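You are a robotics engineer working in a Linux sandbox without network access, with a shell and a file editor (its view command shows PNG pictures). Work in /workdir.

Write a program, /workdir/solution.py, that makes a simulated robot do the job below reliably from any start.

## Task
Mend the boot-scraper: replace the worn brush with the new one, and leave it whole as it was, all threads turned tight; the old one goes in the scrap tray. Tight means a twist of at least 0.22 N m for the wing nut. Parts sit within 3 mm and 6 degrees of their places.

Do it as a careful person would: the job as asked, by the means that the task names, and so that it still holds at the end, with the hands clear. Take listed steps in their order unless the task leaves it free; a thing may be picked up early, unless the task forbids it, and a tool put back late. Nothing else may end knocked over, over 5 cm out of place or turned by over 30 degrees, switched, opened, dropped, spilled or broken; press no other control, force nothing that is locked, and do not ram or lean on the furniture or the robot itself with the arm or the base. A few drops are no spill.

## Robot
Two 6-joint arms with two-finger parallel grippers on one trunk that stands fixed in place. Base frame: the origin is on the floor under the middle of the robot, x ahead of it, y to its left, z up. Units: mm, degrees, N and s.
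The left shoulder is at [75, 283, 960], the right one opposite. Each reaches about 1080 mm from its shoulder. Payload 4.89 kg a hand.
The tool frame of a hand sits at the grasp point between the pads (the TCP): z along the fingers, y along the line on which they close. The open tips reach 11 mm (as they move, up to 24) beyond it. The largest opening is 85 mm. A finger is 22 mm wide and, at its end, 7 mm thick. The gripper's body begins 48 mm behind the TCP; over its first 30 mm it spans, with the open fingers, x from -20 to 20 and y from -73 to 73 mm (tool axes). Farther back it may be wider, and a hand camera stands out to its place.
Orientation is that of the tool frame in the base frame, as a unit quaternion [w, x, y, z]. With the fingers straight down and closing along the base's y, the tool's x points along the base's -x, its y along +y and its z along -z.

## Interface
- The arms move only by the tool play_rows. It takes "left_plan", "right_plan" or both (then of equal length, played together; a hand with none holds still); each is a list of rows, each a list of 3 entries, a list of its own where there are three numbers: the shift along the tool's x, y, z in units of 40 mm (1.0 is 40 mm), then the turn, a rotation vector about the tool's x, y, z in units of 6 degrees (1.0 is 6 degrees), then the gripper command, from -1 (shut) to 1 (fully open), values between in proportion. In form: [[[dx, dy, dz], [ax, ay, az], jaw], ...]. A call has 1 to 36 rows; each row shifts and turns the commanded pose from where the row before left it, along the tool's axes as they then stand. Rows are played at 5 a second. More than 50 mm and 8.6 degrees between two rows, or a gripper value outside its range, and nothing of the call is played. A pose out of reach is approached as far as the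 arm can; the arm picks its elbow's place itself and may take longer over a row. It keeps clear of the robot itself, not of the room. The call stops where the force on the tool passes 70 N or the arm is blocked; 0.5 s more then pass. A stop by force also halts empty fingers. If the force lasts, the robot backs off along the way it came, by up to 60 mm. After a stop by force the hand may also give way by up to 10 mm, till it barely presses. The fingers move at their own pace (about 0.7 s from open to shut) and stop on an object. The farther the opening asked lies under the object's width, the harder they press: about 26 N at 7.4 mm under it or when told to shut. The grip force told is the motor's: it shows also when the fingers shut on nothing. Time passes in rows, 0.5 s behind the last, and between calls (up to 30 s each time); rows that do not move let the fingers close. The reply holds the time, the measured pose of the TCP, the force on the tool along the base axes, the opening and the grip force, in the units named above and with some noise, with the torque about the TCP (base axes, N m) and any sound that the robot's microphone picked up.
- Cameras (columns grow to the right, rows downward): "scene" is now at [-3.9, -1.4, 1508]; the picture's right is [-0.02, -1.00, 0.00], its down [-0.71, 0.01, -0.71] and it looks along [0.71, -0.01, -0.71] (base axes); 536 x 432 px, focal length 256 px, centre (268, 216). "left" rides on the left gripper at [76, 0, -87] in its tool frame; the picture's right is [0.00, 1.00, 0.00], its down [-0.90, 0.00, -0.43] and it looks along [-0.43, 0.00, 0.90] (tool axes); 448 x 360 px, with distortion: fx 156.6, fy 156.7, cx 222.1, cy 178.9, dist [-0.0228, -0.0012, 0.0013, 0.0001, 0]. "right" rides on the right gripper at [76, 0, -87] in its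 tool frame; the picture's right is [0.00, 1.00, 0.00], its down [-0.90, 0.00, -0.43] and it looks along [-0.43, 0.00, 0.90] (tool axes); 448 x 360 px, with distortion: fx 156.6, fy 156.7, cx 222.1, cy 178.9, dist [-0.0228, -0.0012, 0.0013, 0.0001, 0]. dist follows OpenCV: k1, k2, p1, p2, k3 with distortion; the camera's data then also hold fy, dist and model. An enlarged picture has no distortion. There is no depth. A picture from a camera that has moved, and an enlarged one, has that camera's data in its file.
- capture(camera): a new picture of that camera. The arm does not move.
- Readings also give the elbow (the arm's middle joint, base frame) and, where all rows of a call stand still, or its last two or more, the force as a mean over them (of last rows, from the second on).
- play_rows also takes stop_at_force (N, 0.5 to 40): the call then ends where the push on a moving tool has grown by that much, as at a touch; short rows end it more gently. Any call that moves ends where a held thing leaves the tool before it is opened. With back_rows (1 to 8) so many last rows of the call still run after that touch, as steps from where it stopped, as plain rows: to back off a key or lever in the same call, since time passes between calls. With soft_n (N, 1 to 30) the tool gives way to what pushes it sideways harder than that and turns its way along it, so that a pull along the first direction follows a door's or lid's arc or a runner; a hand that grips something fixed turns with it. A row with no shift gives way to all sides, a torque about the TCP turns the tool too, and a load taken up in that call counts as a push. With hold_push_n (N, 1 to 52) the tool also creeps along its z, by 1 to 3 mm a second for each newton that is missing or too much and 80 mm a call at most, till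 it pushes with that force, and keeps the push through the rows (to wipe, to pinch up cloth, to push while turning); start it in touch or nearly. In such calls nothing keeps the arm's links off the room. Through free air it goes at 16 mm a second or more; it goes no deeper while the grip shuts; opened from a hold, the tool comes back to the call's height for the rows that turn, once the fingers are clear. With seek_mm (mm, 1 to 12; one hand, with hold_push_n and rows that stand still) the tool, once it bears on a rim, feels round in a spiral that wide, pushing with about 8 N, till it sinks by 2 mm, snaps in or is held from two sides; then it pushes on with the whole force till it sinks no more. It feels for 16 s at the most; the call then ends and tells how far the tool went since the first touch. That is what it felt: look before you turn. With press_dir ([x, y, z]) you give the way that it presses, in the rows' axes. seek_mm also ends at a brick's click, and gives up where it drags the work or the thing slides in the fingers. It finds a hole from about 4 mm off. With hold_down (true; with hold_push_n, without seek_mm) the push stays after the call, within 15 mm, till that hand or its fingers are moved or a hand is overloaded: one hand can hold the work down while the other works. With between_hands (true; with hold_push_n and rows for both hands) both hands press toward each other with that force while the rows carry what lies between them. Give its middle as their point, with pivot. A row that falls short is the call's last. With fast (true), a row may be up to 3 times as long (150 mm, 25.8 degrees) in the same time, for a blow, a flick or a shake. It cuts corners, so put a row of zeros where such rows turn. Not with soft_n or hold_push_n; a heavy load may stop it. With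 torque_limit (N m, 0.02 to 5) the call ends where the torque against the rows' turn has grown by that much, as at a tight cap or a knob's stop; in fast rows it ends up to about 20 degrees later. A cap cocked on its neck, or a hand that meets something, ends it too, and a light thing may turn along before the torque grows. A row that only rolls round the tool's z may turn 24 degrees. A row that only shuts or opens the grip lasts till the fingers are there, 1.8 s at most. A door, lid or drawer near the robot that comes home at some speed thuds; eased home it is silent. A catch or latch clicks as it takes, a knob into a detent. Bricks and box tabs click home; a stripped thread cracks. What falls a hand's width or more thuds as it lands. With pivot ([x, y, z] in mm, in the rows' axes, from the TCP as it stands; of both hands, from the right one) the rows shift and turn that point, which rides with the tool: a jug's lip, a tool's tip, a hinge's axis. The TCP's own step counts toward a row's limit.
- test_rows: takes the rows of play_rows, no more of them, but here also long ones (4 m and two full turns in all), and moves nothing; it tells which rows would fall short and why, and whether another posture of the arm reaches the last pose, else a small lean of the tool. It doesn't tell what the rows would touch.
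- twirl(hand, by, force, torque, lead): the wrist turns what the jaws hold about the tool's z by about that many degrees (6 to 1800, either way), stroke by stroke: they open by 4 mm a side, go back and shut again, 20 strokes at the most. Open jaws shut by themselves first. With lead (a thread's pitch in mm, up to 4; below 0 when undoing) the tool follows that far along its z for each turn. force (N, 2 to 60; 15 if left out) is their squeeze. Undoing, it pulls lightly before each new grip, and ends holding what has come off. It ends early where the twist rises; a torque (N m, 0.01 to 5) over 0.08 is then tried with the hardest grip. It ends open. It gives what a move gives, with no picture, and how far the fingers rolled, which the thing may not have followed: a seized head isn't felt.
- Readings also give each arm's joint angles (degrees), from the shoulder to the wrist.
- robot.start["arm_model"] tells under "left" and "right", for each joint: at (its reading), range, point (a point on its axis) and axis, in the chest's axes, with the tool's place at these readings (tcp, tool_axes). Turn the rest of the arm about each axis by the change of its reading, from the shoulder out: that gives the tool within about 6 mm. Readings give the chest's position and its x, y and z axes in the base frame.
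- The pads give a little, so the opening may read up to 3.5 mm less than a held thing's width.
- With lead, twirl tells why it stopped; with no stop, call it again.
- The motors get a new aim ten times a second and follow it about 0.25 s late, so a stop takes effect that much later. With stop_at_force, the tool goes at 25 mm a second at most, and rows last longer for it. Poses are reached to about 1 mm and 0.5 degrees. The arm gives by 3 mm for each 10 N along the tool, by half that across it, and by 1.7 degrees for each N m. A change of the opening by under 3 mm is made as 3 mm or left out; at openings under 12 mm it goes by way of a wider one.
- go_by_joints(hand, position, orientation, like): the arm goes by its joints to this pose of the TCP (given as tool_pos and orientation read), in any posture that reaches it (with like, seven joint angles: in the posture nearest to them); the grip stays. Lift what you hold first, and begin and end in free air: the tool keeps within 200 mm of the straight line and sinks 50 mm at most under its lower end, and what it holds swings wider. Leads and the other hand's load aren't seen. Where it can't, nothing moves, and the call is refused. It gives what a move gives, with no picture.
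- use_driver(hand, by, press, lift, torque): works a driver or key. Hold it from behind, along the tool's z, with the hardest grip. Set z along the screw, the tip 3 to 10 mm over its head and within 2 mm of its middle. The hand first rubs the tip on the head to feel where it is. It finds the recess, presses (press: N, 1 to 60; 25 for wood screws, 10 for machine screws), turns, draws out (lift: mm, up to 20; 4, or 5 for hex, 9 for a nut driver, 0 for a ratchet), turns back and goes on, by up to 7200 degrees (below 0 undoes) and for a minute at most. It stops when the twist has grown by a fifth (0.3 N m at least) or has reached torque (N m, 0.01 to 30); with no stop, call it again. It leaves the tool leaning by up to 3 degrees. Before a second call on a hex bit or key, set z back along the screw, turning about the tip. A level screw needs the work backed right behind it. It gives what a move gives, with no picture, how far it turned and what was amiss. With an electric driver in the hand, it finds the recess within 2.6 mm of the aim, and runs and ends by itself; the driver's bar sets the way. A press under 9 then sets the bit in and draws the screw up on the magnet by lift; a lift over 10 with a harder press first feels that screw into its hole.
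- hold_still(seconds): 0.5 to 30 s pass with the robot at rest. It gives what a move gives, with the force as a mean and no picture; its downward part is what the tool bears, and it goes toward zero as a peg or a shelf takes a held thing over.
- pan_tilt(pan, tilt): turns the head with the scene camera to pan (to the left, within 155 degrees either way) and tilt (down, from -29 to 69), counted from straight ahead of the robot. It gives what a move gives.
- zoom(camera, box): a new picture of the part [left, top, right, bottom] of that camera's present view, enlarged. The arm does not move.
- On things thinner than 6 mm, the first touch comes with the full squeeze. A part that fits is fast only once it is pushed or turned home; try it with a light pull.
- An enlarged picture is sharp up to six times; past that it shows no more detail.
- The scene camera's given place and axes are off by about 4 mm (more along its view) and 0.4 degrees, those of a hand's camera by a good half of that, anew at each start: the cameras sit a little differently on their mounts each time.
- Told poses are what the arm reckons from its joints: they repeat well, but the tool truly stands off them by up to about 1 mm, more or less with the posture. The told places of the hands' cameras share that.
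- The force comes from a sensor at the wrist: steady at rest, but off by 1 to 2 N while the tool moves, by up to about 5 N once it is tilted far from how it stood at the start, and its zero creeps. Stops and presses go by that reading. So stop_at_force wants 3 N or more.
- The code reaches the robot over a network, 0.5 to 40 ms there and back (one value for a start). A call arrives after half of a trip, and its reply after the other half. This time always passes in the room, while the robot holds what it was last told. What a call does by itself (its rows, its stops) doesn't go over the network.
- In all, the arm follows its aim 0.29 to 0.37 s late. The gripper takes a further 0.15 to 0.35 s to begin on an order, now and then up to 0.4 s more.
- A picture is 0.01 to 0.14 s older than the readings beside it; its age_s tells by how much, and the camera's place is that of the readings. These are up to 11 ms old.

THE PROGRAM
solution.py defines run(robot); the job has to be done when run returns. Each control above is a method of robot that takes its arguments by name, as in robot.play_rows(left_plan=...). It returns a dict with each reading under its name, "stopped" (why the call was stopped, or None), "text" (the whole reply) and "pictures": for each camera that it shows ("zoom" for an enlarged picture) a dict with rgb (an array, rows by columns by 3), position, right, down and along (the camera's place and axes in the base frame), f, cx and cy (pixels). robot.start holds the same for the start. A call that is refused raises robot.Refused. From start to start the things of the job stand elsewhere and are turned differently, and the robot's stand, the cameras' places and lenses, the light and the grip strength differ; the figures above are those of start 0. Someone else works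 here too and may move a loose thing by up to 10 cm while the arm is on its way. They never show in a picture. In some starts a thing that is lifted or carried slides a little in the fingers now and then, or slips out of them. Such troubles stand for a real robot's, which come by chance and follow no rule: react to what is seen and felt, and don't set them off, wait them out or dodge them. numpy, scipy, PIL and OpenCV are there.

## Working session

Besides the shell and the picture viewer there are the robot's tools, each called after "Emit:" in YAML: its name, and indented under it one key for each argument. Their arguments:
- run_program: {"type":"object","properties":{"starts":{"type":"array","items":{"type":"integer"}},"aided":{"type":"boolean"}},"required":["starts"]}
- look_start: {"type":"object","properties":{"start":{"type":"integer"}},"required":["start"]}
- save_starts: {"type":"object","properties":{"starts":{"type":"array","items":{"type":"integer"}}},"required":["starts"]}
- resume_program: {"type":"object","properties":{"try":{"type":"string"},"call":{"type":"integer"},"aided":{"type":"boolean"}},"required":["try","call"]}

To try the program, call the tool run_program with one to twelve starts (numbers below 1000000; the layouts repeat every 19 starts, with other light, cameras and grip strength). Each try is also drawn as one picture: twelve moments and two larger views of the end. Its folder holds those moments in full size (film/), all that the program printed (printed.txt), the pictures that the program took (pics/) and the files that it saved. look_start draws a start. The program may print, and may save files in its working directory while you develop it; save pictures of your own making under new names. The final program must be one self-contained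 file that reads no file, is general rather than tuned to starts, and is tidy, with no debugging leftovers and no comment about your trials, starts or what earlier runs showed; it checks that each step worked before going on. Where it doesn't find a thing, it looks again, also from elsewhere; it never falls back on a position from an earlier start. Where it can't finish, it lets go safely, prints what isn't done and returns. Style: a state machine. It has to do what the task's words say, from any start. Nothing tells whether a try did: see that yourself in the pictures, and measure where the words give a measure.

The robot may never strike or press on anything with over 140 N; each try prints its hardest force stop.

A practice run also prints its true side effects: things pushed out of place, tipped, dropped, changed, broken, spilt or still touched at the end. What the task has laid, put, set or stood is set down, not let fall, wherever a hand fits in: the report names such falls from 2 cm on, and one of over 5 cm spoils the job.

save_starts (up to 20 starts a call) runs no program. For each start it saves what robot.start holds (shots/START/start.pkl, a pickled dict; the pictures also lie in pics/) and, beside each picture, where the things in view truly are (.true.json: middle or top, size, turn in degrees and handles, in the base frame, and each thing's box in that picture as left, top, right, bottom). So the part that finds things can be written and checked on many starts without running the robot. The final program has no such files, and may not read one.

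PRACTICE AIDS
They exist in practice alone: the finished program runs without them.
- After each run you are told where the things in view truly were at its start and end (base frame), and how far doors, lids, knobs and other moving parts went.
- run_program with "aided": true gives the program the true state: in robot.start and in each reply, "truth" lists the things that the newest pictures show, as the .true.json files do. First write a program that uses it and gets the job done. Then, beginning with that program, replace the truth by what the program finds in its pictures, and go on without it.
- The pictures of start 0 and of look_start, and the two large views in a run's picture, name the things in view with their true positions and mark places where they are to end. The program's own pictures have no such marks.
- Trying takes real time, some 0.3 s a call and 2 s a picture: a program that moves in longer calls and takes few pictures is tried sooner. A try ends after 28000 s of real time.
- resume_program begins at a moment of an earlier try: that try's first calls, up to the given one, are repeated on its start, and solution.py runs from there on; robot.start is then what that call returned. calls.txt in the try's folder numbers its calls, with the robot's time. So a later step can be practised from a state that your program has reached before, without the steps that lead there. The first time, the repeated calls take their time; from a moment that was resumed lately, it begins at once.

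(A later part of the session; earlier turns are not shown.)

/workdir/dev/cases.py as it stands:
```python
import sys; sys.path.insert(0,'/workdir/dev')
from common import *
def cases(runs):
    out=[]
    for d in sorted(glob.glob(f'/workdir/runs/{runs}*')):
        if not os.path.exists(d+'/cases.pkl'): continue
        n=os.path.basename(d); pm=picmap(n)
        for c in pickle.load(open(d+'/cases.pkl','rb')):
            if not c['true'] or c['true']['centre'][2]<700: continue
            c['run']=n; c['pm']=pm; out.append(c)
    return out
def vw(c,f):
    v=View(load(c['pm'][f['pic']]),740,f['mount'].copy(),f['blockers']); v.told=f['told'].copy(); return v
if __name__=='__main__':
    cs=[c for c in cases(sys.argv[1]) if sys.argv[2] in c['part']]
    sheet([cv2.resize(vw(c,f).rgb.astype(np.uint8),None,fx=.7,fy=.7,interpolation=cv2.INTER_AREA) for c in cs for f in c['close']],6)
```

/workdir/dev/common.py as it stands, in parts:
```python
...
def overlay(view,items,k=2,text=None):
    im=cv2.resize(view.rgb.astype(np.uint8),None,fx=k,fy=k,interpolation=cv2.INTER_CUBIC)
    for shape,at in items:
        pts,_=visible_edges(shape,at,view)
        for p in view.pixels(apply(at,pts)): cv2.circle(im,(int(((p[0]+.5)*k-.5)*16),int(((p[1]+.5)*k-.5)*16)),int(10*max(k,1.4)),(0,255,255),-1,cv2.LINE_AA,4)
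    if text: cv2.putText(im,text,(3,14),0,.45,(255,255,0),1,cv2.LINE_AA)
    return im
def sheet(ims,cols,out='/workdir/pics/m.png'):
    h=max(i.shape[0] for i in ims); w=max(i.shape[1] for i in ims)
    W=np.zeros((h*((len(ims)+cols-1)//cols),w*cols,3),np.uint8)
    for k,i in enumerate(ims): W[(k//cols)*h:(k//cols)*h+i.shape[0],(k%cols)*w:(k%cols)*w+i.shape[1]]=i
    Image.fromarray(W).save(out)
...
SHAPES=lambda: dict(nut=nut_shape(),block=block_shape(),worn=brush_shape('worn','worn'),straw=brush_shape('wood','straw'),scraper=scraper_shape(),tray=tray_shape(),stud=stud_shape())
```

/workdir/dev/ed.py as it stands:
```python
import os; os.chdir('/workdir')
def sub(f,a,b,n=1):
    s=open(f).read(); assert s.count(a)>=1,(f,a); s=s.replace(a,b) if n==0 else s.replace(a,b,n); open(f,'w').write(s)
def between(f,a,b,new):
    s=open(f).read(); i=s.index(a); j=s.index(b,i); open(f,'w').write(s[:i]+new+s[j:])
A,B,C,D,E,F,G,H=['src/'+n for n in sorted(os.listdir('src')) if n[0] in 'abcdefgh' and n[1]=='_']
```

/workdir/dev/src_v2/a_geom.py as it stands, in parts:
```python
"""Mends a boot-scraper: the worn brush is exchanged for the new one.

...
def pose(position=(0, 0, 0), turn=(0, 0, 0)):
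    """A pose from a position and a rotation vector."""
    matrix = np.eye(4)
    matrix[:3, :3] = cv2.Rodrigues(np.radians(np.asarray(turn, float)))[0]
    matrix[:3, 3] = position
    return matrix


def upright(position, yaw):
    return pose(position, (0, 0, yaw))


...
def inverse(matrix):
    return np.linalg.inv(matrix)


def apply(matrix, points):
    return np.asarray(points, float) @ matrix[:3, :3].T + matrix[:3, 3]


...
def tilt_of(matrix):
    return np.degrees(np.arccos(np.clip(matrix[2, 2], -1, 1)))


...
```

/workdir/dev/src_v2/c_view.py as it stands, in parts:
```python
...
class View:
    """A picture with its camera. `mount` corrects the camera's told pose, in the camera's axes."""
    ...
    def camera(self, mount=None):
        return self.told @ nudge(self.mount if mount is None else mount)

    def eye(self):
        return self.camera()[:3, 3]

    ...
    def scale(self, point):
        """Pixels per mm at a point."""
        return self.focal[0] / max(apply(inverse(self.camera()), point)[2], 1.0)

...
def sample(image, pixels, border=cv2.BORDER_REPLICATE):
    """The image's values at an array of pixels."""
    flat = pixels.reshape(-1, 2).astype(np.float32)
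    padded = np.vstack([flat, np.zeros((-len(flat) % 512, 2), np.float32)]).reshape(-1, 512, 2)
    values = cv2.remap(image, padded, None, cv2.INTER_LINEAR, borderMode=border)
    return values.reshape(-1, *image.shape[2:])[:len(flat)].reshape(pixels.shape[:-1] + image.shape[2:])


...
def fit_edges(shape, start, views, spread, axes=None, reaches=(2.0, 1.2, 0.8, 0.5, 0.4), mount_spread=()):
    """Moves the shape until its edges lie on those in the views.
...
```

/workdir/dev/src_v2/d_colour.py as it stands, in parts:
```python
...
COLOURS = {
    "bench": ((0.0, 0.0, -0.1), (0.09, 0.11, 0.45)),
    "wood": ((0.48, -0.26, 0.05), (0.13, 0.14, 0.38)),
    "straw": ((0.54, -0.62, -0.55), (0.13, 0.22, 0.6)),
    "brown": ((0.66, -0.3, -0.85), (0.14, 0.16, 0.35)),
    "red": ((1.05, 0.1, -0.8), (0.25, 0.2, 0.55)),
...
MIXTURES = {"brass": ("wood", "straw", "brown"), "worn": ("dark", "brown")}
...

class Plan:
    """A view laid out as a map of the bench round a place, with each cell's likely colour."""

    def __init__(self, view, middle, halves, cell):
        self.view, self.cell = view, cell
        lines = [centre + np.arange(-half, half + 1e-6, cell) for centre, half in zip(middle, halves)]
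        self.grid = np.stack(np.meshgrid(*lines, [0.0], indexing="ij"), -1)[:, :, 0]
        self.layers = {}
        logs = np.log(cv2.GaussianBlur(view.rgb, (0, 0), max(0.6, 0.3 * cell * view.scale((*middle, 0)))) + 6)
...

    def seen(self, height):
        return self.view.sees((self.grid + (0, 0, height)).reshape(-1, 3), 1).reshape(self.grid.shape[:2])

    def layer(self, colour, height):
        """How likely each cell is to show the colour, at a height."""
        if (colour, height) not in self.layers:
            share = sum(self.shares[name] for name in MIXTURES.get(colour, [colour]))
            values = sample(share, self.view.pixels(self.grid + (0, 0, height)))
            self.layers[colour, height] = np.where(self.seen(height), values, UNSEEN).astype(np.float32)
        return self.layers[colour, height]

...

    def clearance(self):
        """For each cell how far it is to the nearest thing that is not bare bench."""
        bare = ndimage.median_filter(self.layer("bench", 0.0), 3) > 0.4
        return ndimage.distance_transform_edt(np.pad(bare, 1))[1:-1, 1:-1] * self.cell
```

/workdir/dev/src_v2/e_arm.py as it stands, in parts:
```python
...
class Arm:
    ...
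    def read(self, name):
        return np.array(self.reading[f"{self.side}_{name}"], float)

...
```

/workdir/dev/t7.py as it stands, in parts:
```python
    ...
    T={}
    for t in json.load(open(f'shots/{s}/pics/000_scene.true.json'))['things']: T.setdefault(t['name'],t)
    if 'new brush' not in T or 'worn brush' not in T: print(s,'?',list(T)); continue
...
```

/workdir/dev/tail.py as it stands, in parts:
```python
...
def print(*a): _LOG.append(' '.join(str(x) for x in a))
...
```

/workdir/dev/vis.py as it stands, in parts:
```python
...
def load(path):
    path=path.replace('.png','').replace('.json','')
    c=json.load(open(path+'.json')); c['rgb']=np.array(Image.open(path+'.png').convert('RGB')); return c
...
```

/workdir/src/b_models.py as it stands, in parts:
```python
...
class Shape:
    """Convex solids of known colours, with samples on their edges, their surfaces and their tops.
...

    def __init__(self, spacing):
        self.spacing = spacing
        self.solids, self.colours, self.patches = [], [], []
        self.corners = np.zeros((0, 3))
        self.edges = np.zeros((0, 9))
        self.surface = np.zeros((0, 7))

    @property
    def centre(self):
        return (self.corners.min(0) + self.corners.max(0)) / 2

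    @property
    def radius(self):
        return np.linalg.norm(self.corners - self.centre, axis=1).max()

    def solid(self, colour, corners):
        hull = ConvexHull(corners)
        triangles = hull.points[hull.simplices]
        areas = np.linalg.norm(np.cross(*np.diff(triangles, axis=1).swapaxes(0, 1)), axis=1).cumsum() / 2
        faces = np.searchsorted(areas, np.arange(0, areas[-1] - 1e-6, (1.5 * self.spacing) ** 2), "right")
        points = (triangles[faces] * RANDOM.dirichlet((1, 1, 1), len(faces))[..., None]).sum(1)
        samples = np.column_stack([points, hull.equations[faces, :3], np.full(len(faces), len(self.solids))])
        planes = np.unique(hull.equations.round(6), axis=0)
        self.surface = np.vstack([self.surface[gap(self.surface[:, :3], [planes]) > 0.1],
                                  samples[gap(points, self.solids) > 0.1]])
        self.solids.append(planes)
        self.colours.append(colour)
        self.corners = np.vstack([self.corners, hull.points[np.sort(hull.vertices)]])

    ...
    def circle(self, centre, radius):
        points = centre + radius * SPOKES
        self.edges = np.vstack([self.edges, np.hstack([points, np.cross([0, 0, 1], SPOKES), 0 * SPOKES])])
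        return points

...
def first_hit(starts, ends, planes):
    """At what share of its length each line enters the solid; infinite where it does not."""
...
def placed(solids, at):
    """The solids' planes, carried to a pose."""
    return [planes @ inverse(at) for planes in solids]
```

```bash
cd /workdir && python3 - <<'E'
exec(open('/workdir/dev/ed.py').read())
between(D,'class Plan:','    def seen(self','''def colour_shares(view, blur, bench_pixels):
    """For each colour how likely each pixel is to show it. The green of the bench sets the white balance."""
    logs = np.log(cv2.GaussianBlur(view.rgb, (0, 0), max(0.6, blur)) + 6)
    tones = np.stack([logs[..., 0] - logs[..., 1], logs[..., 2] - logs[..., 1], logs[..., 1]], -1)
    found = sample(tones, bench_pixels)
    green = found[(found[:, 0] < -0.03) & (found[:, 1] < -0.03) & (found[:, 2] > 3.7)]
    tones -= np.median(green, axis=0) if len(green) > 20 else (-0.2, -0.2, 4.7)
    odds = {name: np.exp(-0.5 * (((tones - mean) / spread) ** 2).sum(-1)).astype(np.float32)
            for name, (mean, spread) in COLOURS.items()}
    total = sum(odds.values()) + 0.004
    shares = {name: value / total for name, value in odds.items()}
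    return shares | {name: sum(shares[colour] for colour in mixed) for name, mixed in MIXTURES.items()}


class Plan:
    """A view laid out as a map of the bench round a place, with each cell's likely colour."""

    def __init__(self, view, middle, halves, cell):
        self.view, self.cell = view, cell
        lines = [centre + np.arange(-half, half + 1e-6, cell) for centre, half in zip(middle, halves)]
        self.grid = np.stack(np.meshgrid(*lines, [0.0], indexing="ij"), -1)[:, :, 0]
        self.layers = {}
        self.shares = colour_shares(view, 0.3 * cell * view.scale((*middle, 0)), view.pixels(self.grid[self.seen(0.0)]))

''')
sub(D,'''            share = sum(self.shares[name] for name in MIXTURES.get(colour, [colour]))
            values = sample(share, self''','''            values = sample(self.shares[colour], self''')
sub(D,'''    def clearance(self):''','''    def bench_top(self):
        """The green of the bench, as a shape."""
        areas = ndimage.label(ndimage.binary_opening(self.layer("bench", 0.0) > 0.5))[0]
        cells = self.grid[areas == np.bincount(areas[areas > 0], minlength=1).argmax()]
        shape = Shape(100.0)
        shape.solid("bench", np.vstack([cells, cells - (0, 0, 30)]))
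        return shape

    def clearance(self):''')
E
cat > src/dl_locate.py <<'E'
# ---------------------------------------------------------------- finding a part that lies anyhow

class Clues:
    """What a view tells of a missing part: per pixel +1 where one of its colours shows that the known
    things do not account for, -1 where that colour does not show, and 0 where there is no telling."""

    def __init__(self, view, shape, known):
        self.view = view
        pixels = np.stack(np.meshgrid(*(np.arange(0, size, 2) for size in view.size)), -1)
        ends = apply(view.camera(), 2000 * np.dstack([(pixels - view.centre) / view.focal, np.ones(pixels.shape[:2])]))
        solids = [(None, planes) for planes in view.blockers]
        solids += [pair for other, at in known for pair in zip(other.colours, placed(other.solids, at))]
        hits = np.stack([first_hit(view.eye(), ends, planes) for _, planes in solids])
        self.depth = 2000 * hits.min(0).clip(None, 1).astype(np.float32)
        shown = np.where(self.depth < 2000, np.array([str(colour) for colour, _ in solids])[hits.argmin(0)], "None")
        shares = colour_shares(view, 1.0, pixels[shown == "bench"])
        blur = int(4 * view.focal[0] / np.median(self.depth) / 2) + 1
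        layers = []
        for colour in shape.colours:
            like = [name for name in {*COLOURS, *MIXTURES} if tones_of(name) & tones_of(colour)] + ["None"]
            unaccounted = ~ndimage.binary_dilation(np.isin(shown, like), iterations=blur)
            share = shares[colour][::2, ::2]
            layers.append(share * unaccounted - (1 - share))
        self.layers = np.stack(layers).astype(np.float32)

    def at(self, points, solids):
        """The clues for points of the part's solids."""
        columns, rows = np.moveaxis(np.rint(self.view.pixels(points) / 2).astype(int), -1, 0)
        inside = (rows >= 0) & (rows < self.depth.shape[0]) & (columns >= 0) & (columns < self.depth.shape[1])
        rows, columns = rows * inside, columns * inside
        shown = inside & (apply(inverse(self.view.camera()), points)[..., 2] < self.depth[rows, columns] + 4)
        return self.layers[solids, rows, columns] * shown


def tones_of(colour):
    return set(MIXTURES.get(colour, [colour]))


def likeness_of(shape, turns, centres, clues, count):
    """How well each pose, given as a turn and a place for the shape's centre, agrees with the clues (-1 to 1)."""
    samples = shape.surface[::max(1, len(shape.surface) // count)]
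    matrices = turns.as_matrix().swapaxes(1, 2)
    points, normals = (samples[:, :3] - shape.centre) @ matrices + centres[:, None], samples[:, 3:6] @ matrices
    scores = -4.0 * (points[..., 2] < -shape.spacing)
    for clue in clues:
        sight = clue.view.eye() - centres[:, None]
        facing = ((normals * sight).sum(-1) / np.linalg.norm(sight, axis=-1)).clip(0)
        scores += 4 * facing * clue.at(points, samples[:, 6].astype(int)) / len(clues)
    return scores.mean(1)


def likely_poses(shape, clues, middle, halves):
    """The poses within a box that agree best with the clues, best first, each with its likeness."""
    spots = middle + RANDOM.uniform(-1, 1, (60000, 3)) * halves
    spots = spots[spots[:, 2] > 0]
    promise = np.mean([np.max([clue.at(spots, solid) for solid in range(len(shape.solids))], 0) for clue in clues], 0)
    spots = spots[np.argsort(-promise)[:1000]]
    turns = Rotation.random(6000, RANDOM)
    centres = spots[(len(spots) * RANDOM.random(6000) ** 2).astype(int)] - turns.apply(
        0.5 * (RANDOM.choice(shape.surface[:, :3], 6000) - shape.centre))
    for keep, count, step in ((400, 60, 0.3), (150, 100, 0.16), (60, 200, 0.08), (30, 400, 0.04)):
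        scores = likeness_of(shape, turns, centres, clues, count)
        best = np.argsort(-scores)[:keep]
        turns, centres, scores = turns[best], centres[best], scores[best]
        for _ in range(24):
            steps = step * RANDOM.normal(size=(2, keep, 3)) * (RANDOM.random((2, keep, 3)) < 0.5)
            tried = turns * Rotation.from_rotvec(steps[0] * shape.radius / shape.girths), centres + 0.6 * shape.radius * steps[1]
            found = likeness_of(shape, *tried, clues, count)
            better = (found > scores)[:, None]
            turns = Rotation.from_quat(np.where(better, tried[0].as_quat(), turns.as_quat()))
            centres, scores = np.where(better, tried[1], centres), np.maximum(found, scores)
    return [(pose(centres[i], np.degrees(turns[i].as_rotvec())) @ pose(-shape.centre), scores[i])
            for i in np.argsort(-scores)]
E
python3 - <<'E'
exec(open('/workdir/dev/ed.py').read())
sub(B,'''    def solid(self, colour''','''    @property
    def girths(self):
        """How far it reaches from each of its axes."""
        squares = (self.corners - self.centre) ** 2
        return np.sqrt((squares.sum(1, keepdims=True) - squares).max(0))

    def solid(self, colour''')
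E
cat > dev/t9.py <<'E'
import sys; sys.path.insert(0,'/workdir/dev')
from cases import *
S=SHAPES()
def shape_of(n): return S['nut'] if 'nut' in n else S['block'] if 'side' in n else S['worn'] if 'worn' in n else S['straw'] if 'new' in n else S['tray'] if 'tray' in n else S['scraper']
def pin(v):
    if v.dist is not None:
        K=np.array([[v.focal[0],0,v.centre[0]],[0,v.focal[1],v.centre[1]],[0,0,1]]); v.rgb=cv2.undistort(v.rgb,K,np.array(v.dist)); v.dist=None; v.smooth=cv2.GaussianBlur(np.sqrt(v.rgb+8),(0,0),0.8)
    return v
_top={}
FOUND={}
def known_of(c):
    s=int(c['run'].split('start')[1]); sc=c['known']['boot-scraper'][1]
    if s not in _top: _top[s]=Plan(View(load(f'shots/{s}/pics/000_scene'),740),(800,0),(400,800),5).bench_top()
    out=[(_top[s],np.eye(4)),(S['scraper'],sc)]
    T={t['name']:t for t in c['truth']}
    for n,(w,at) in c['known'].items():
        if n in(c['part'],'boot-scraper'): continue
        if w=='seat':
            side=1 if 'left' in n else -1 if 'right' in n else 0
            out.append((shape_of(n),sc@upright((0,105*side,100 if 'nut' in n else 30 if side else 12),-90*(side or 1))))
        elif w=='gone':
            if (c['run'],n) in FOUND: out.append((shape_of(n),FOUND[c['run'],n]))
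        elif n in T: out.append((shape_of(n),upright((*T[n]['centre'][:2],0),T[n]['yaw'])))
    return out
def err(c,shape,at): return np.linalg.norm(apply(at,shape.centre)-np.subtract(c['true']['centre'],(0,0,740))), tilt_of(at)-c['true']['tilt']
if __name__=='__main__':
  for c in cases(sys.argv[1]):
    shape=shape_of(c['part']); known=known_of(c); t0=time.process_time()
    wide=[Clues(pin(vw(c,f)),shape,known) for f in c['wide']]; t1=time.process_time()
    r=likely_poses(shape,wide,np.array([*c['P'][:2],55]),(200,200,55)); t2=time.process_time()
    close=[Clues(vw(c,f),shape,known) for f in c['close']]
    r2=likely_poses(shape,close+wide[2:],np.subtract(c['true']['centre'],(0,0,740))+3,np.ones(3)*(shape.radius*.7+8))
    FOUND[c['run'],c['part']]=r2[0][0]
    print(c['run'],c['part'],'tilt',c['true']['tilt'],'| wide %.2f e%.0f t%.0f'%(r[0][1],*err(c,shape,r[0][0])),'| close %.2f e%.1f t%.0f'%(r2[0][1],*err(c,shape,r2[0][0])),'| %.1f %.1f %.1f'%(t1-t0,t2-t1,time.process_time()-t2),flush=True)
E
OMP_NUM_THREADS=1 python3 dev/t9.py 018
```

```text
018_start10 left wing nut tilt 87 | wide 0.96 e2 t13 | close 0.75 e0.3 t-2 | 0.7 0.7 1.6
018_start10 right wing nut tilt 117 | wide 0.98 e2 t4 | close 0.78 e1.6 t4 | 0.7 0.7 1.6
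018_start10 right side brush tilt 90 | wide 0.18 e2 t-3 | close 0.24 e2.3 t-2 | 0.8 0.7 1.6
018_start10 worn brush tilt 97 | wide 0.50 e13 t-87 | close 0.51 e9.8 t-50 | 0.7 0.6 1.5
018_start10 new brush tilt 0 | wide 0.37 e4 t3 | close 0.19 e7.7 t6 | 0.8 0.6 1.5
018_start13 left wing nut tilt 0 | wide 0.35 e260 t151 | close 0.49 e0.6 t4 | 0.7 0.7 1.5
018_start13 right wing nut tilt 117 | wide 0.71 e1 t5 | close 0.72 e0.8 t-3 | 0.7 0.7 1.5
018_start13 right side brush tilt 80 | wide 0.43 e4 t-3 | close 0.39 e5.9 t-4 | 0.7 0.6 1.5
018_start13 new brush tilt 29 | wide 0.26 e27 t-14 | close 0.10 e10.9 t-3 | 0.6 0.6 1.4
018_start14 left wing nut tilt 0 | wide 0.54 e4 t21 | close 0.50 e1.0 t3 | 0.6 0.7 1.5
018_start14 right wing nut tilt 0 | wide 0.45 e3 t24 | close 0.53 e1.3 t1 | 0.6 0.7 1.5
018_start14 right side brush tilt 0 | wide 0.42 e5 t7 | close 0.52 e2.0 t5 | 0.7 0.6 1.5
018_start14 left side brush tilt 90 | wide 0.00 e291 t5 | close -0.00 e1.6 t-6 | 0.7 0.6 1.5
018_start14 worn brush tilt 0 | wide 0.25 e254 t125 | close 0.07 e233.1 t121 | 0.7 0.6 1.5
018_start14 new brush tilt 0 | wide 0.35 e3 t5 | close 0.31 e2.5 t5 | 0.7 0.6 1.5
018_start7 left wing nut tilt 180 | wide 0.48 e7 t-116 | close 0.48 e1.2 t-5 | 0.7 0.7 1.6
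018_start7 right wing nut tilt 90 | wide 0.73 e2 t-7 | close 0.94 e1.1 t3 | 0.6 0.7 1.5
018_start7 worn brush tilt 50 | wide 0.05 e34 t-36 | close 0.06 e121.2 t29 | 0.6 0.6 1.4
018_start8 left wing nut tilt 117 | wide 1.03 e2 t21 | close 0.92 e1.6 t5 | 0.7 0.7 1.5
018_start8 right wing nut tilt 51 | wide 0.54 e6 t5 | close 0.57 e1.6 t-5 | 0.7 0.7 1.5
018_start8 right side brush tilt 15 | wide 0.52 e3 t-4 | close 0.43 e0.1 t-4 | 0.7 0.6 1.5
018_start8 worn brush tilt 0 | wide 0.12 e284 t114 | close 0.00 e284.5 t92 | 0.7 0.6 1.4
018_start8 new brush tilt 97 | wide 0.13 e15 t-8 | close 0.00 e254.3 t-63 | 0.7 0.6 1.4
018_start9 left wing nut tilt 117 | wide 0.00 e210 t34 | close 0.10 e1.3 t7 | 0.6 0.7 1.5
018_start9 right wing nut tilt 0 | wide 0.22 e8 t86 | close 0.48 e1.3 t3 | 0.6 0.7 1.5
018_start9 right side brush tilt 90 | wide 0.00 e259 t63 | close 0.08 e2.6 t1 | 0.7 0.7 1.7
018_start9 worn brush tilt 61 | wide 0.26 e41 t-21 | close 0.23 e67.0 t-49 | 0.8 0.7 1.6
018_start9 new brush tilt 4 | wide 0.03 e6 t8 | close 0.00 e305.5 t137 | 0.7 0.6 1.5
```

```bash
cd /workdir && cat > dev/t10.py <<'E'
import sys; sys.path.insert(0,'/workdir/dev')
from t9 import *
ims=[]
for key in sys.argv[2:]:
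    run,part=key.split(':')
    c=[c for c in cases(run) if part in c['part']][0]; shape=shape_of(c['part']); known=known_of(c)
    for f in c[sys.argv[1]][:2]:
        v=pin(vw(c,f)); cl=Clues(v,shape,known)
        ims.append(v.rgb.astype(np.uint8))
        L=cl.layers; im=np.dstack([L[0],L[1],L[1]])*127+128
        ims.append(cv2.resize(im.astype(np.uint8),(448,360),interpolation=cv2.INTER_NEAREST))
sheet(ims,4)
E
python3 dev/t10.py wide "018_start14:left side" "018_start9:left wing" "018_start13:left wing" "018_start7:worn" "018_start9:new"
```

```text
(no output)
```

View /workdir/pics/m.png

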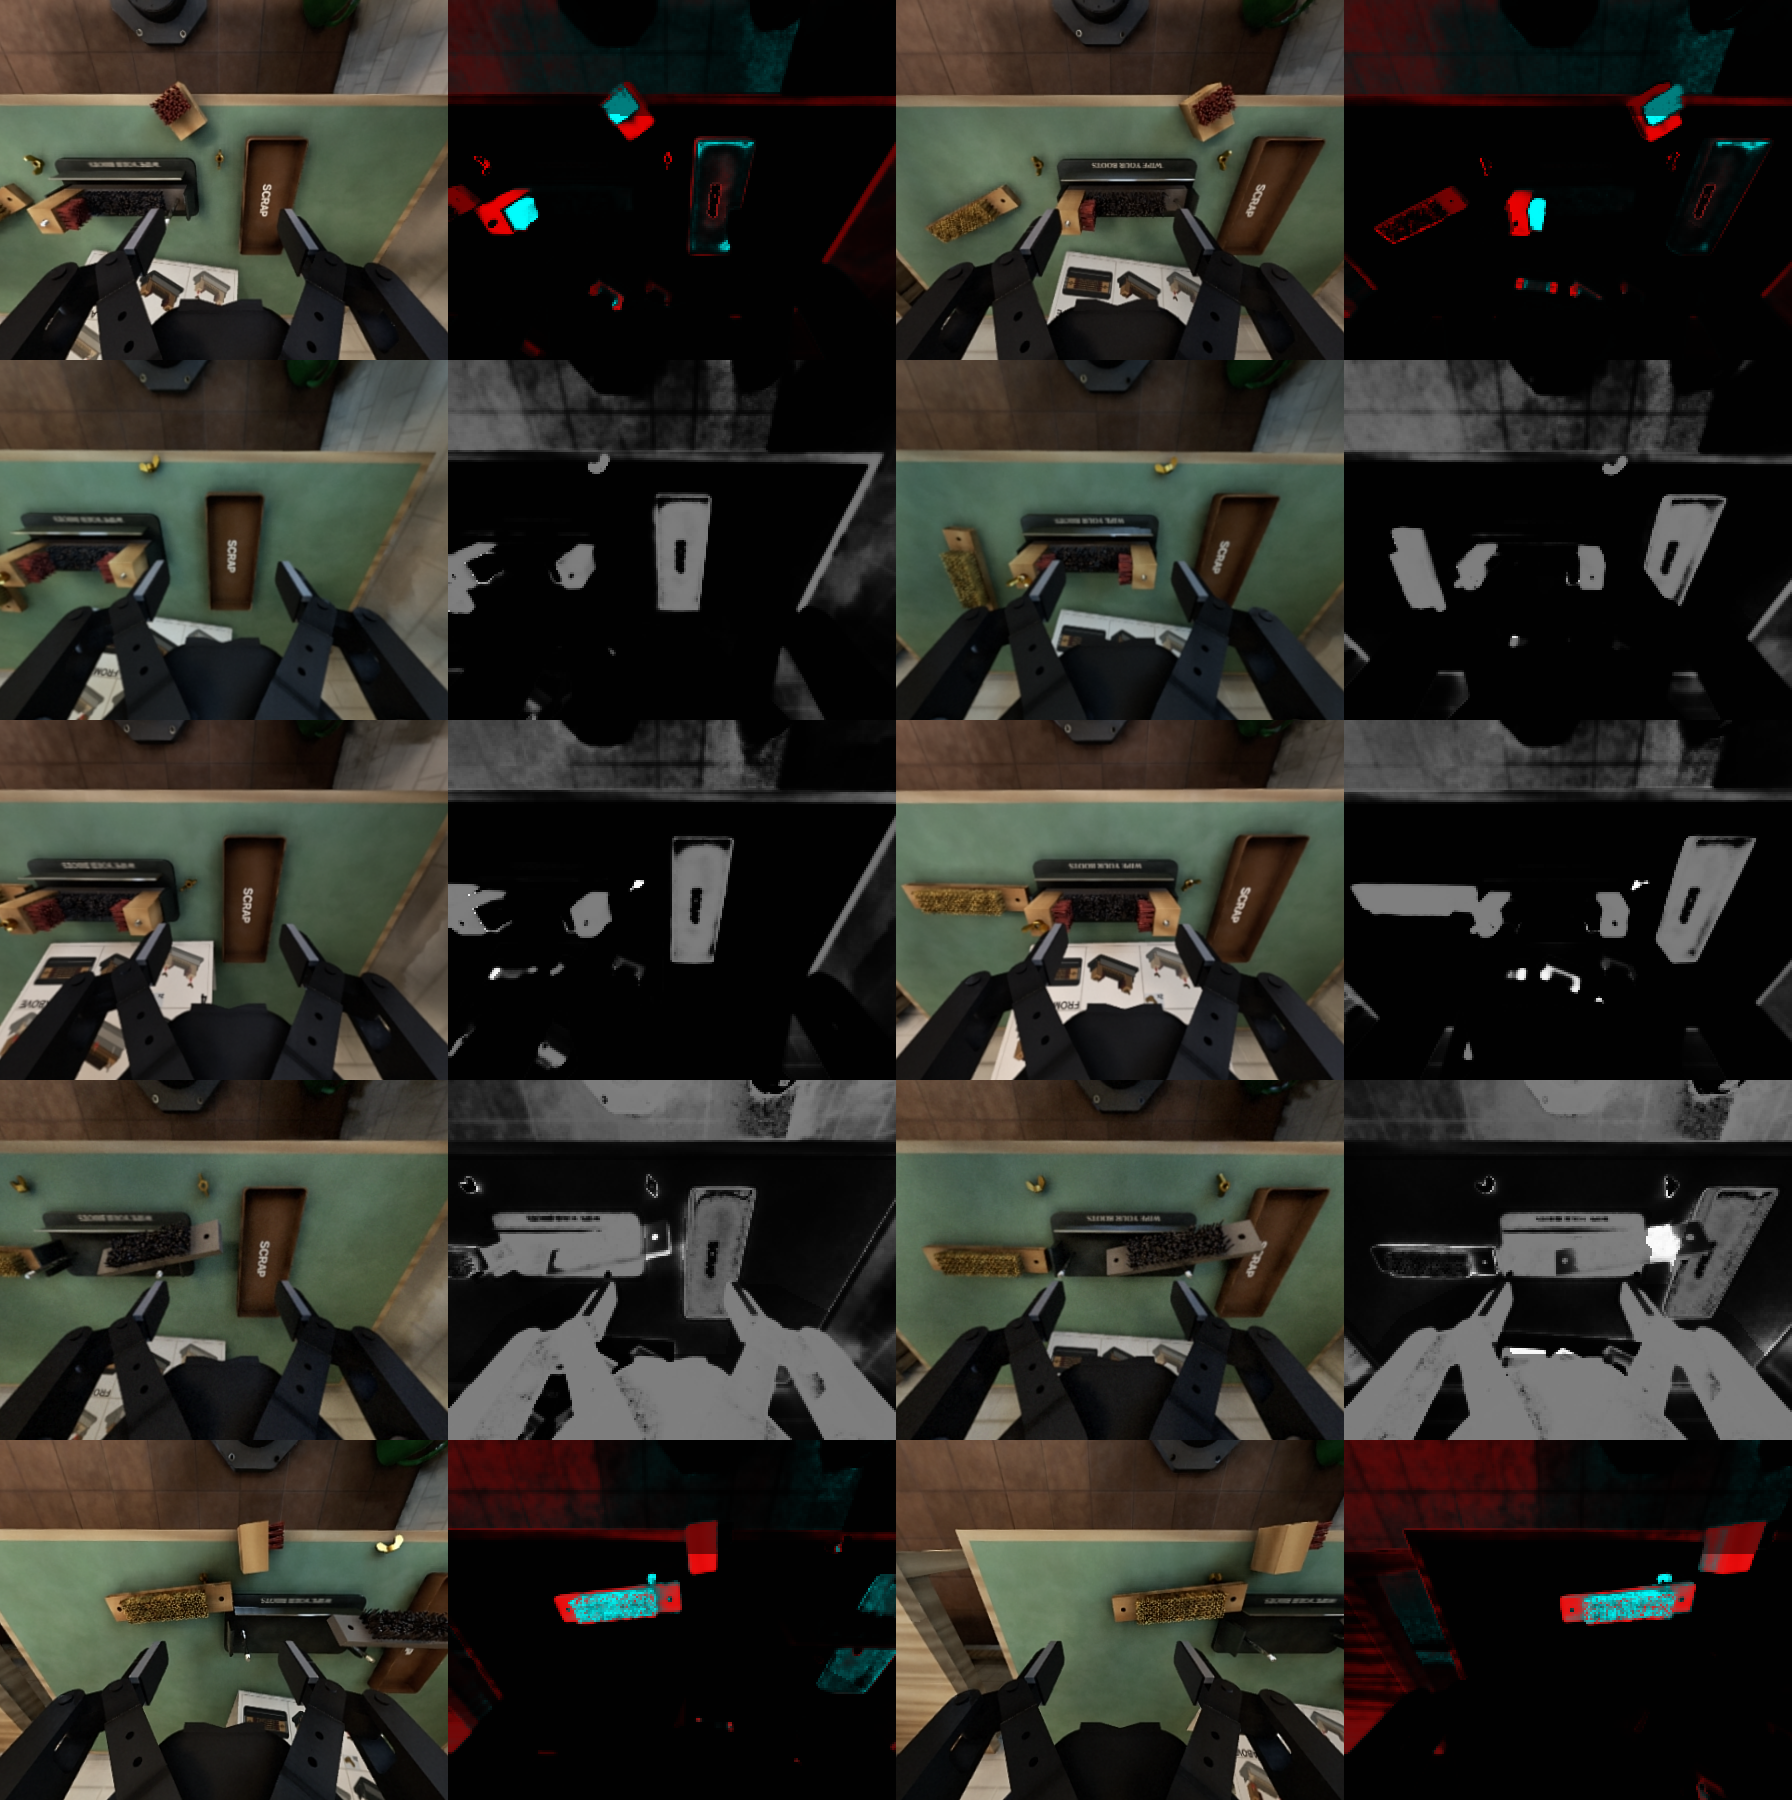

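```bash
cd /workdir && cat > dev/t11.py <<'E'
import sys; sys.path.insert(0,'/workdir/dev')
from t9 import *
COLOURS['grey']=((0.4,0.14,-0.35),(0.1,0.12,0.45)); MIXTURES['worn']=('dark','grey'); MIXTURES['straw2']=('straw','wood','brown')
S['straw'].colours=['wood','straw2']; S['worn'].colours=['grey','dark']
out={}; ims=[]
for c in cases('018'):
    shape=shape_of(c['part']); known=known_of(c)
    known[0]=(Plan(vw(c,c['wide'][0]),c['P'][:2],(400,500),4).bench_top(),np.eye(4))
    vs=[vw(c,f) for f in c['close']]
    close=[Clues(v,shape,known) for v in vs]
    r=likely_poses(shape,close,np.subtract(c['true']['centre'],(0,0,740)),np.ones(3)*(shape.radius*.5))
    res=[]
    for at,q in r[:30:3]:
        k=shape.radius/22
        a,m=fit_edges(shape,at,vs,(3*k**.5,)*3+(6,)*3,pose(apply(at,shape.centre)),[x*k**.7 for x in(2.5,2,1.4,1,.7,.5,.4)])
        res.append((m,q,a))
    m,q,a=max(res,key=lambda x:x[0]); FOUND[c['run'],c['part']]=a
    print(c['run'],c['part'],'q%.2f m%.2f e%.1f t%.1f'%(q,m,*err(c,shape,a)),np.round([x[0] for x in res],2),flush=True)
    if err(c,shape,a)[0]<4 and abs(err(c,shape,a)[1])<4: out[c['run'],c['part']]=a
    ims.append(overlay(vs[1],[(shape,a)],.7))
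pickle.dump(out,open('dev/true018.pkl','wb')); sheet(ims,6)
E
OMP_NUM_THREADS=1 python3 dev/t11.py
```

```text
018_start10 left wing nut q0.62 m0.57 e0.6 t0.3 [0.56 0.56 0.56 0.56 0.38 0.56 0.57 0.27 0.26 0.26]
018_start10 right wing nut q0.72 m0.51 e1.4 t0.7 [0.51 0.49 0.49 0.49 0.5  0.49 0.48 0.49 0.32 0.49]
018_start10 right side brush q0.25 m0.65 e0.6 t-0.2 [0.64 0.65 0.64 0.15 0.65 0.16 0.16 0.16 0.17 0.11]
018_start10 worn brush q0.04 m0.64 e28.1 t-10.2 [0.64 0.   0.   0.   0.   0.   0.   0.   0.   0.  ]
018_start10 new brush q0.50 m0.81 e0.6 t0.4 [0.35 0.43 0.54 0.42 0.42 0.39 0.28 0.34 0.81 0.26]
018_start13 left wing nut q0.57 m0.48 e0.8 t0.9 [0.48 0.48 0.38 0.48 0.48 0.48 0.37 0.47 0.32 0.24]
018_start13 right wing nut q0.68 m0.49 e0.7 t1.5 [0.48 0.49 0.48 0.48 0.48 0.49 0.47 0.48 0.47 0.35]
018_start13 right side brush q0.40 m0.76 e1.0 t-0.3 [0.76 0.75 0.27 0.18 0.1  0.12 0.18 0.14 0.13 0.1 ]
018_start13 new brush q0.49 m0.38 e24.5 t-10.8 [0.38 0.24 0.36 0.33 0.31 0.38 0.31 0.37 0.33 0.26]
018_start14 left wing nut q0.45 m0.57 e0.7 t0.9 [0.57 0.56 0.56 0.56 0.57 0.57 0.56 0.56 0.57 0.56]
018_start14 right wing nut q0.46 m0.65 e0.9 t0.1 [0.65 0.65 0.65 0.65 0.64 0.64 0.65 0.64 0.65 0.65]
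018_start14 right side brush q0.49 m0.67 e0.9 t0.1 [0.67 0.67 0.67 0.19 0.14 0.32 0.38 0.21 0.22 0.26]
018_start14 left side brush q0.02 m0.62 e1.7 t-0.2 [0.62 0.62 0.27 0.6  0.16 0.15 0.12 0.17 0.19 0.16]
018_start14 worn brush q0.00 m0.00 e218.5 t102.7 [0. 0. 0. 0. 0. 0. 0. 0. 0. 0.]
018_start14 new brush q0.68 m0.79 e0.6 t0.5 [0.79 0.77 0.78 0.78 0.74 0.77 0.5  0.45 0.77 0.37]
018_start7 left wing nut q0.47 m0.52 e0.9 t-0.9 [0.52 0.52 0.52 0.49 0.52 0.51 0.5  0.52 0.22 0.22]
018_start7 right wing nut q0.87 m0.47 e1.7 t0.9 [0.46 0.42 0.41 0.47 0.41 0.45 0.44 0.29 0.45 0.26]
018_start7 worn brush q0.00 m0.00 e216.3 t11.3 [0. 0. 0. 0. 0. 0. 0. 0. 0. 0.]
018_start8 left wing nut q0.83 m0.50 e0.9 t0.7 [0.49 0.46 0.46 0.42 0.49 0.5  0.48 0.4  0.49 0.5 ]
018_start8 right wing nut q0.60 m0.39 e1.1 t-1.2 [0.39 0.39 0.37 0.39 0.16 0.25 0.17 0.19 0.2  0.19]
018_start8 right side brush q0.32 m0.57 e1.0 t0.7 [0.57 0.54 0.57 0.13 0.13 0.17 0.14 0.18 0.15 0.23]
018_start8 worn brush q0.00 m0.00 e250.4 t102.2 [0. 0. 0. 0. 0. 0. 0. 0. 0. 0.]
018_start8 new brush q0.17 m0.85 e1.5 t0.3 [0.84 0.85 0.36 0.17 0.24 0.31 0.   0.   0.   0.28]
018_start9 left wing nut q0.57 m0.44 e0.8 t1.4 [0.44 0.44 0.44 0.41 0.43 0.43 0.37 0.27 0.43 0.26]
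018_start9 right wing nut q0.41 m0.74 e0.7 t0.2 [0.74 0.73 0.74 0.74 0.74 0.74 0.74 0.74 0.74 0.74]
018_start9 right side brush q0.23 m0.86 e1.2 t-0.2 [0.85 0.86 0.86 0.86 0.1  0.15 0.17 0.13 0.14 0.14]
018_start9 worn brush q0.07 m0.63 e1.5 t0.5 [0.32 0.34 0.63 0.33 0.38 0.32 0.28 0.34 0.   0.  ]
018_start9 new brush q0.36 m0.95 e0.7 t0.3 [0.92 0.58 0.95 0.4  0.55 0.4  0.95 0.37 0.27 0.27]
```

```bash
cd /workdir && cat > dev/t12.py <<'E'
import sys; sys.path.insert(0,'/workdir/dev')
from t9 import *
import matplotlib; matplotlib.use('Agg'); import matplotlib.pyplot as plt
E
python3 -c "import matplotlib" 2>&1; cat > dev/t12.py <<'E'
import sys; sys.path.insert(0,'/workdir/dev')
from t9 import *
TR=pickle.load(open('dev/true018.pkl','rb')); FOUND.update(TR)
S['worn'].colours=['wboard','wbristle']; S['straw'].colours=['board','straw']
data={}
for c in cases('018'):
    shape=shape_of(c['part']); known=known_of(c)
    if (c['run'],c['part']) in TR: known.append((shape,TR[c['run'],c['part']]))
    elif 'worn' in c['part'] and c['true']['tilt']==0: known.append((shape,c['known']['boot-scraper'][1]@upright((0,0,12),90)))
    else: continue
    for kind in('close','wide'):
      for f in c[kind]:
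        v=pin(vw(c,f)); pixels=np.stack(np.meshgrid(*(np.arange(0,s,2) for s in v.size)),-1)
        ends=apply(v.camera(),2000*np.dstack([(pixels-v.centre)/v.focal,np.ones(pixels.shape[:2])]))
        solids=[('None',p) for p in v.blockers]+[p for o,at in known for p in zip(o.colours,placed(o.solids,at))]
        hits=np.stack([first_hit(v.eye(),ends,p) for _,p in solids]); shown=np.where(hits.min(0)<1,np.array([a for a,_ in solids])[hits.argmin(0)],'None')
        sc=v.scale(c['P']*(1,1,0)) 
        logs=np.log(cv2.GaussianBlur(v.rgb,(0,0),max(.8,1.0*sc*(1 if 'nut' in c['part'] else 2)))+6); tones=np.stack([logs[...,0]-logs[...,1],logs[...,2]-logs[...,1],logs[...,1]],-1)[::2,::2]
        fd=tones[shown=='bench']; g=fd[(fd[:,0]<-.03)&(fd[:,1]<-.03)&(fd[:,2]>3.7)]
        if len(g)<200: continue
        tones=tones-np.median(g,0)
        for n in set(shown.ravel())-{'None'}:
            m=ndimage.binary_erosion(shown==n,iterations=2)
            if m.sum()>10: t=tones[m]; data.setdefault(n,[]).append(t[np.random.randint(len(t),size=150)])
W=np.zeros((600,1500,3),np.uint8)
cols=dict(bench=(0,255,0),brass=(255,255,0),wood=(255,160,100),board=(255,200,200),straw=(0,200,255),red=(255,0,0),brown=(150,80,0),dark=(100,100,255),wboard=(255,255,255),wbristle=(255,0,255))
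for n,d in data.items():
    d=np.vstack(d); print(n,len(d),np.percentile(d,[5,25,50,75,95],axis=0).T.round(2).tolist())
    for t in d[np.random.randint(len(d),size=1500)]:
        cv2.circle(W,(int(100+t[0]*400),int(120-t[1]*260)),1,cols[n],-1); cv2.circle(W,(int(850+t[0]*400),int(200-t[2]*150)),1,cols[n],-1)
Image.fromarray(W).save('pics/m.png')
E
python3 dev/t12.py
```

```text
Traceback (most recent call last):
  File "<string>", line 1, in <module>
    import matplotlib
ModuleNotFoundError: No module named 'matplotlib'
brass 10350 [[0.2, 0.32, 0.42, 0.52, 0.68], [-1.16, -0.93, -0.74, -0.55, -0.24], [-1.21, -0.72, -0.34, 0.04, 0.54]]
dark 18900 [[0.01, 0.11, 0.16, 0.2, 0.27], [-0.03, 0.04, 0.1, 0.15, 0.25], [-2.31, -1.52, -1.08, -0.69, -0.04]]
bench 22500 [[-0.06, -0.02, 0.0, 0.02, 0.14], [-0.1, -0.03, 0.0, 0.02, 0.07], [-0.45, -0.12, 0.0, 0.1, 0.26]]
wboard 5700 [[0.23, 0.28, 0.3, 0.33, 0.4], [-0.04, 0.05, 0.11, 0.14, 0.2], [-1.8, -1.08, -0.6, -0.42, 0.08]]
red 15450 [[0.37, 0.96, 1.03, 1.11, 1.23], [-0.07, 0.02, 0.07, 0.12, 0.22], [-2.2, -1.71, -1.34, -1.03, -0.7]]
wood 16650 [[0.32, 0.39, 0.44, 0.47, 0.53], [-0.32, -0.25, -0.21, -0.18, -0.02], [-0.87, -0.1, 0.09, 0.22, 0.37]]
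brown 13200 [[0.31, 0.58, 0.62, 0.67, 0.77], [-0.42, -0.34, -0.28, -0.21, 0.03], [-1.9, -1.29, -1.02, -0.8, -0.4]]
wbristle 12300 [[0.18, 0.26, 0.31, 0.36, 0.43], [0.01, 0.09, 0.15, 0.21, 0.29], [-2.39, -1.99, -1.69, -1.44, -1.07]]
board 13950 [[0.35, 0.42, 0.47, 0.51, 0.56], [-0.36, -0.28, -0.24, -0.21, -0.16], [-0.8, -0.32, -0.09, 0.11, 0.29]]
straw 13200 [[0.37, 0.43, 0.46, 0.5, 0.57], [-0.71, -0.59, -0.52, -0.46, -0.34], [-1.17, -0.74, -0.53, -0.33, -0.08]]
```

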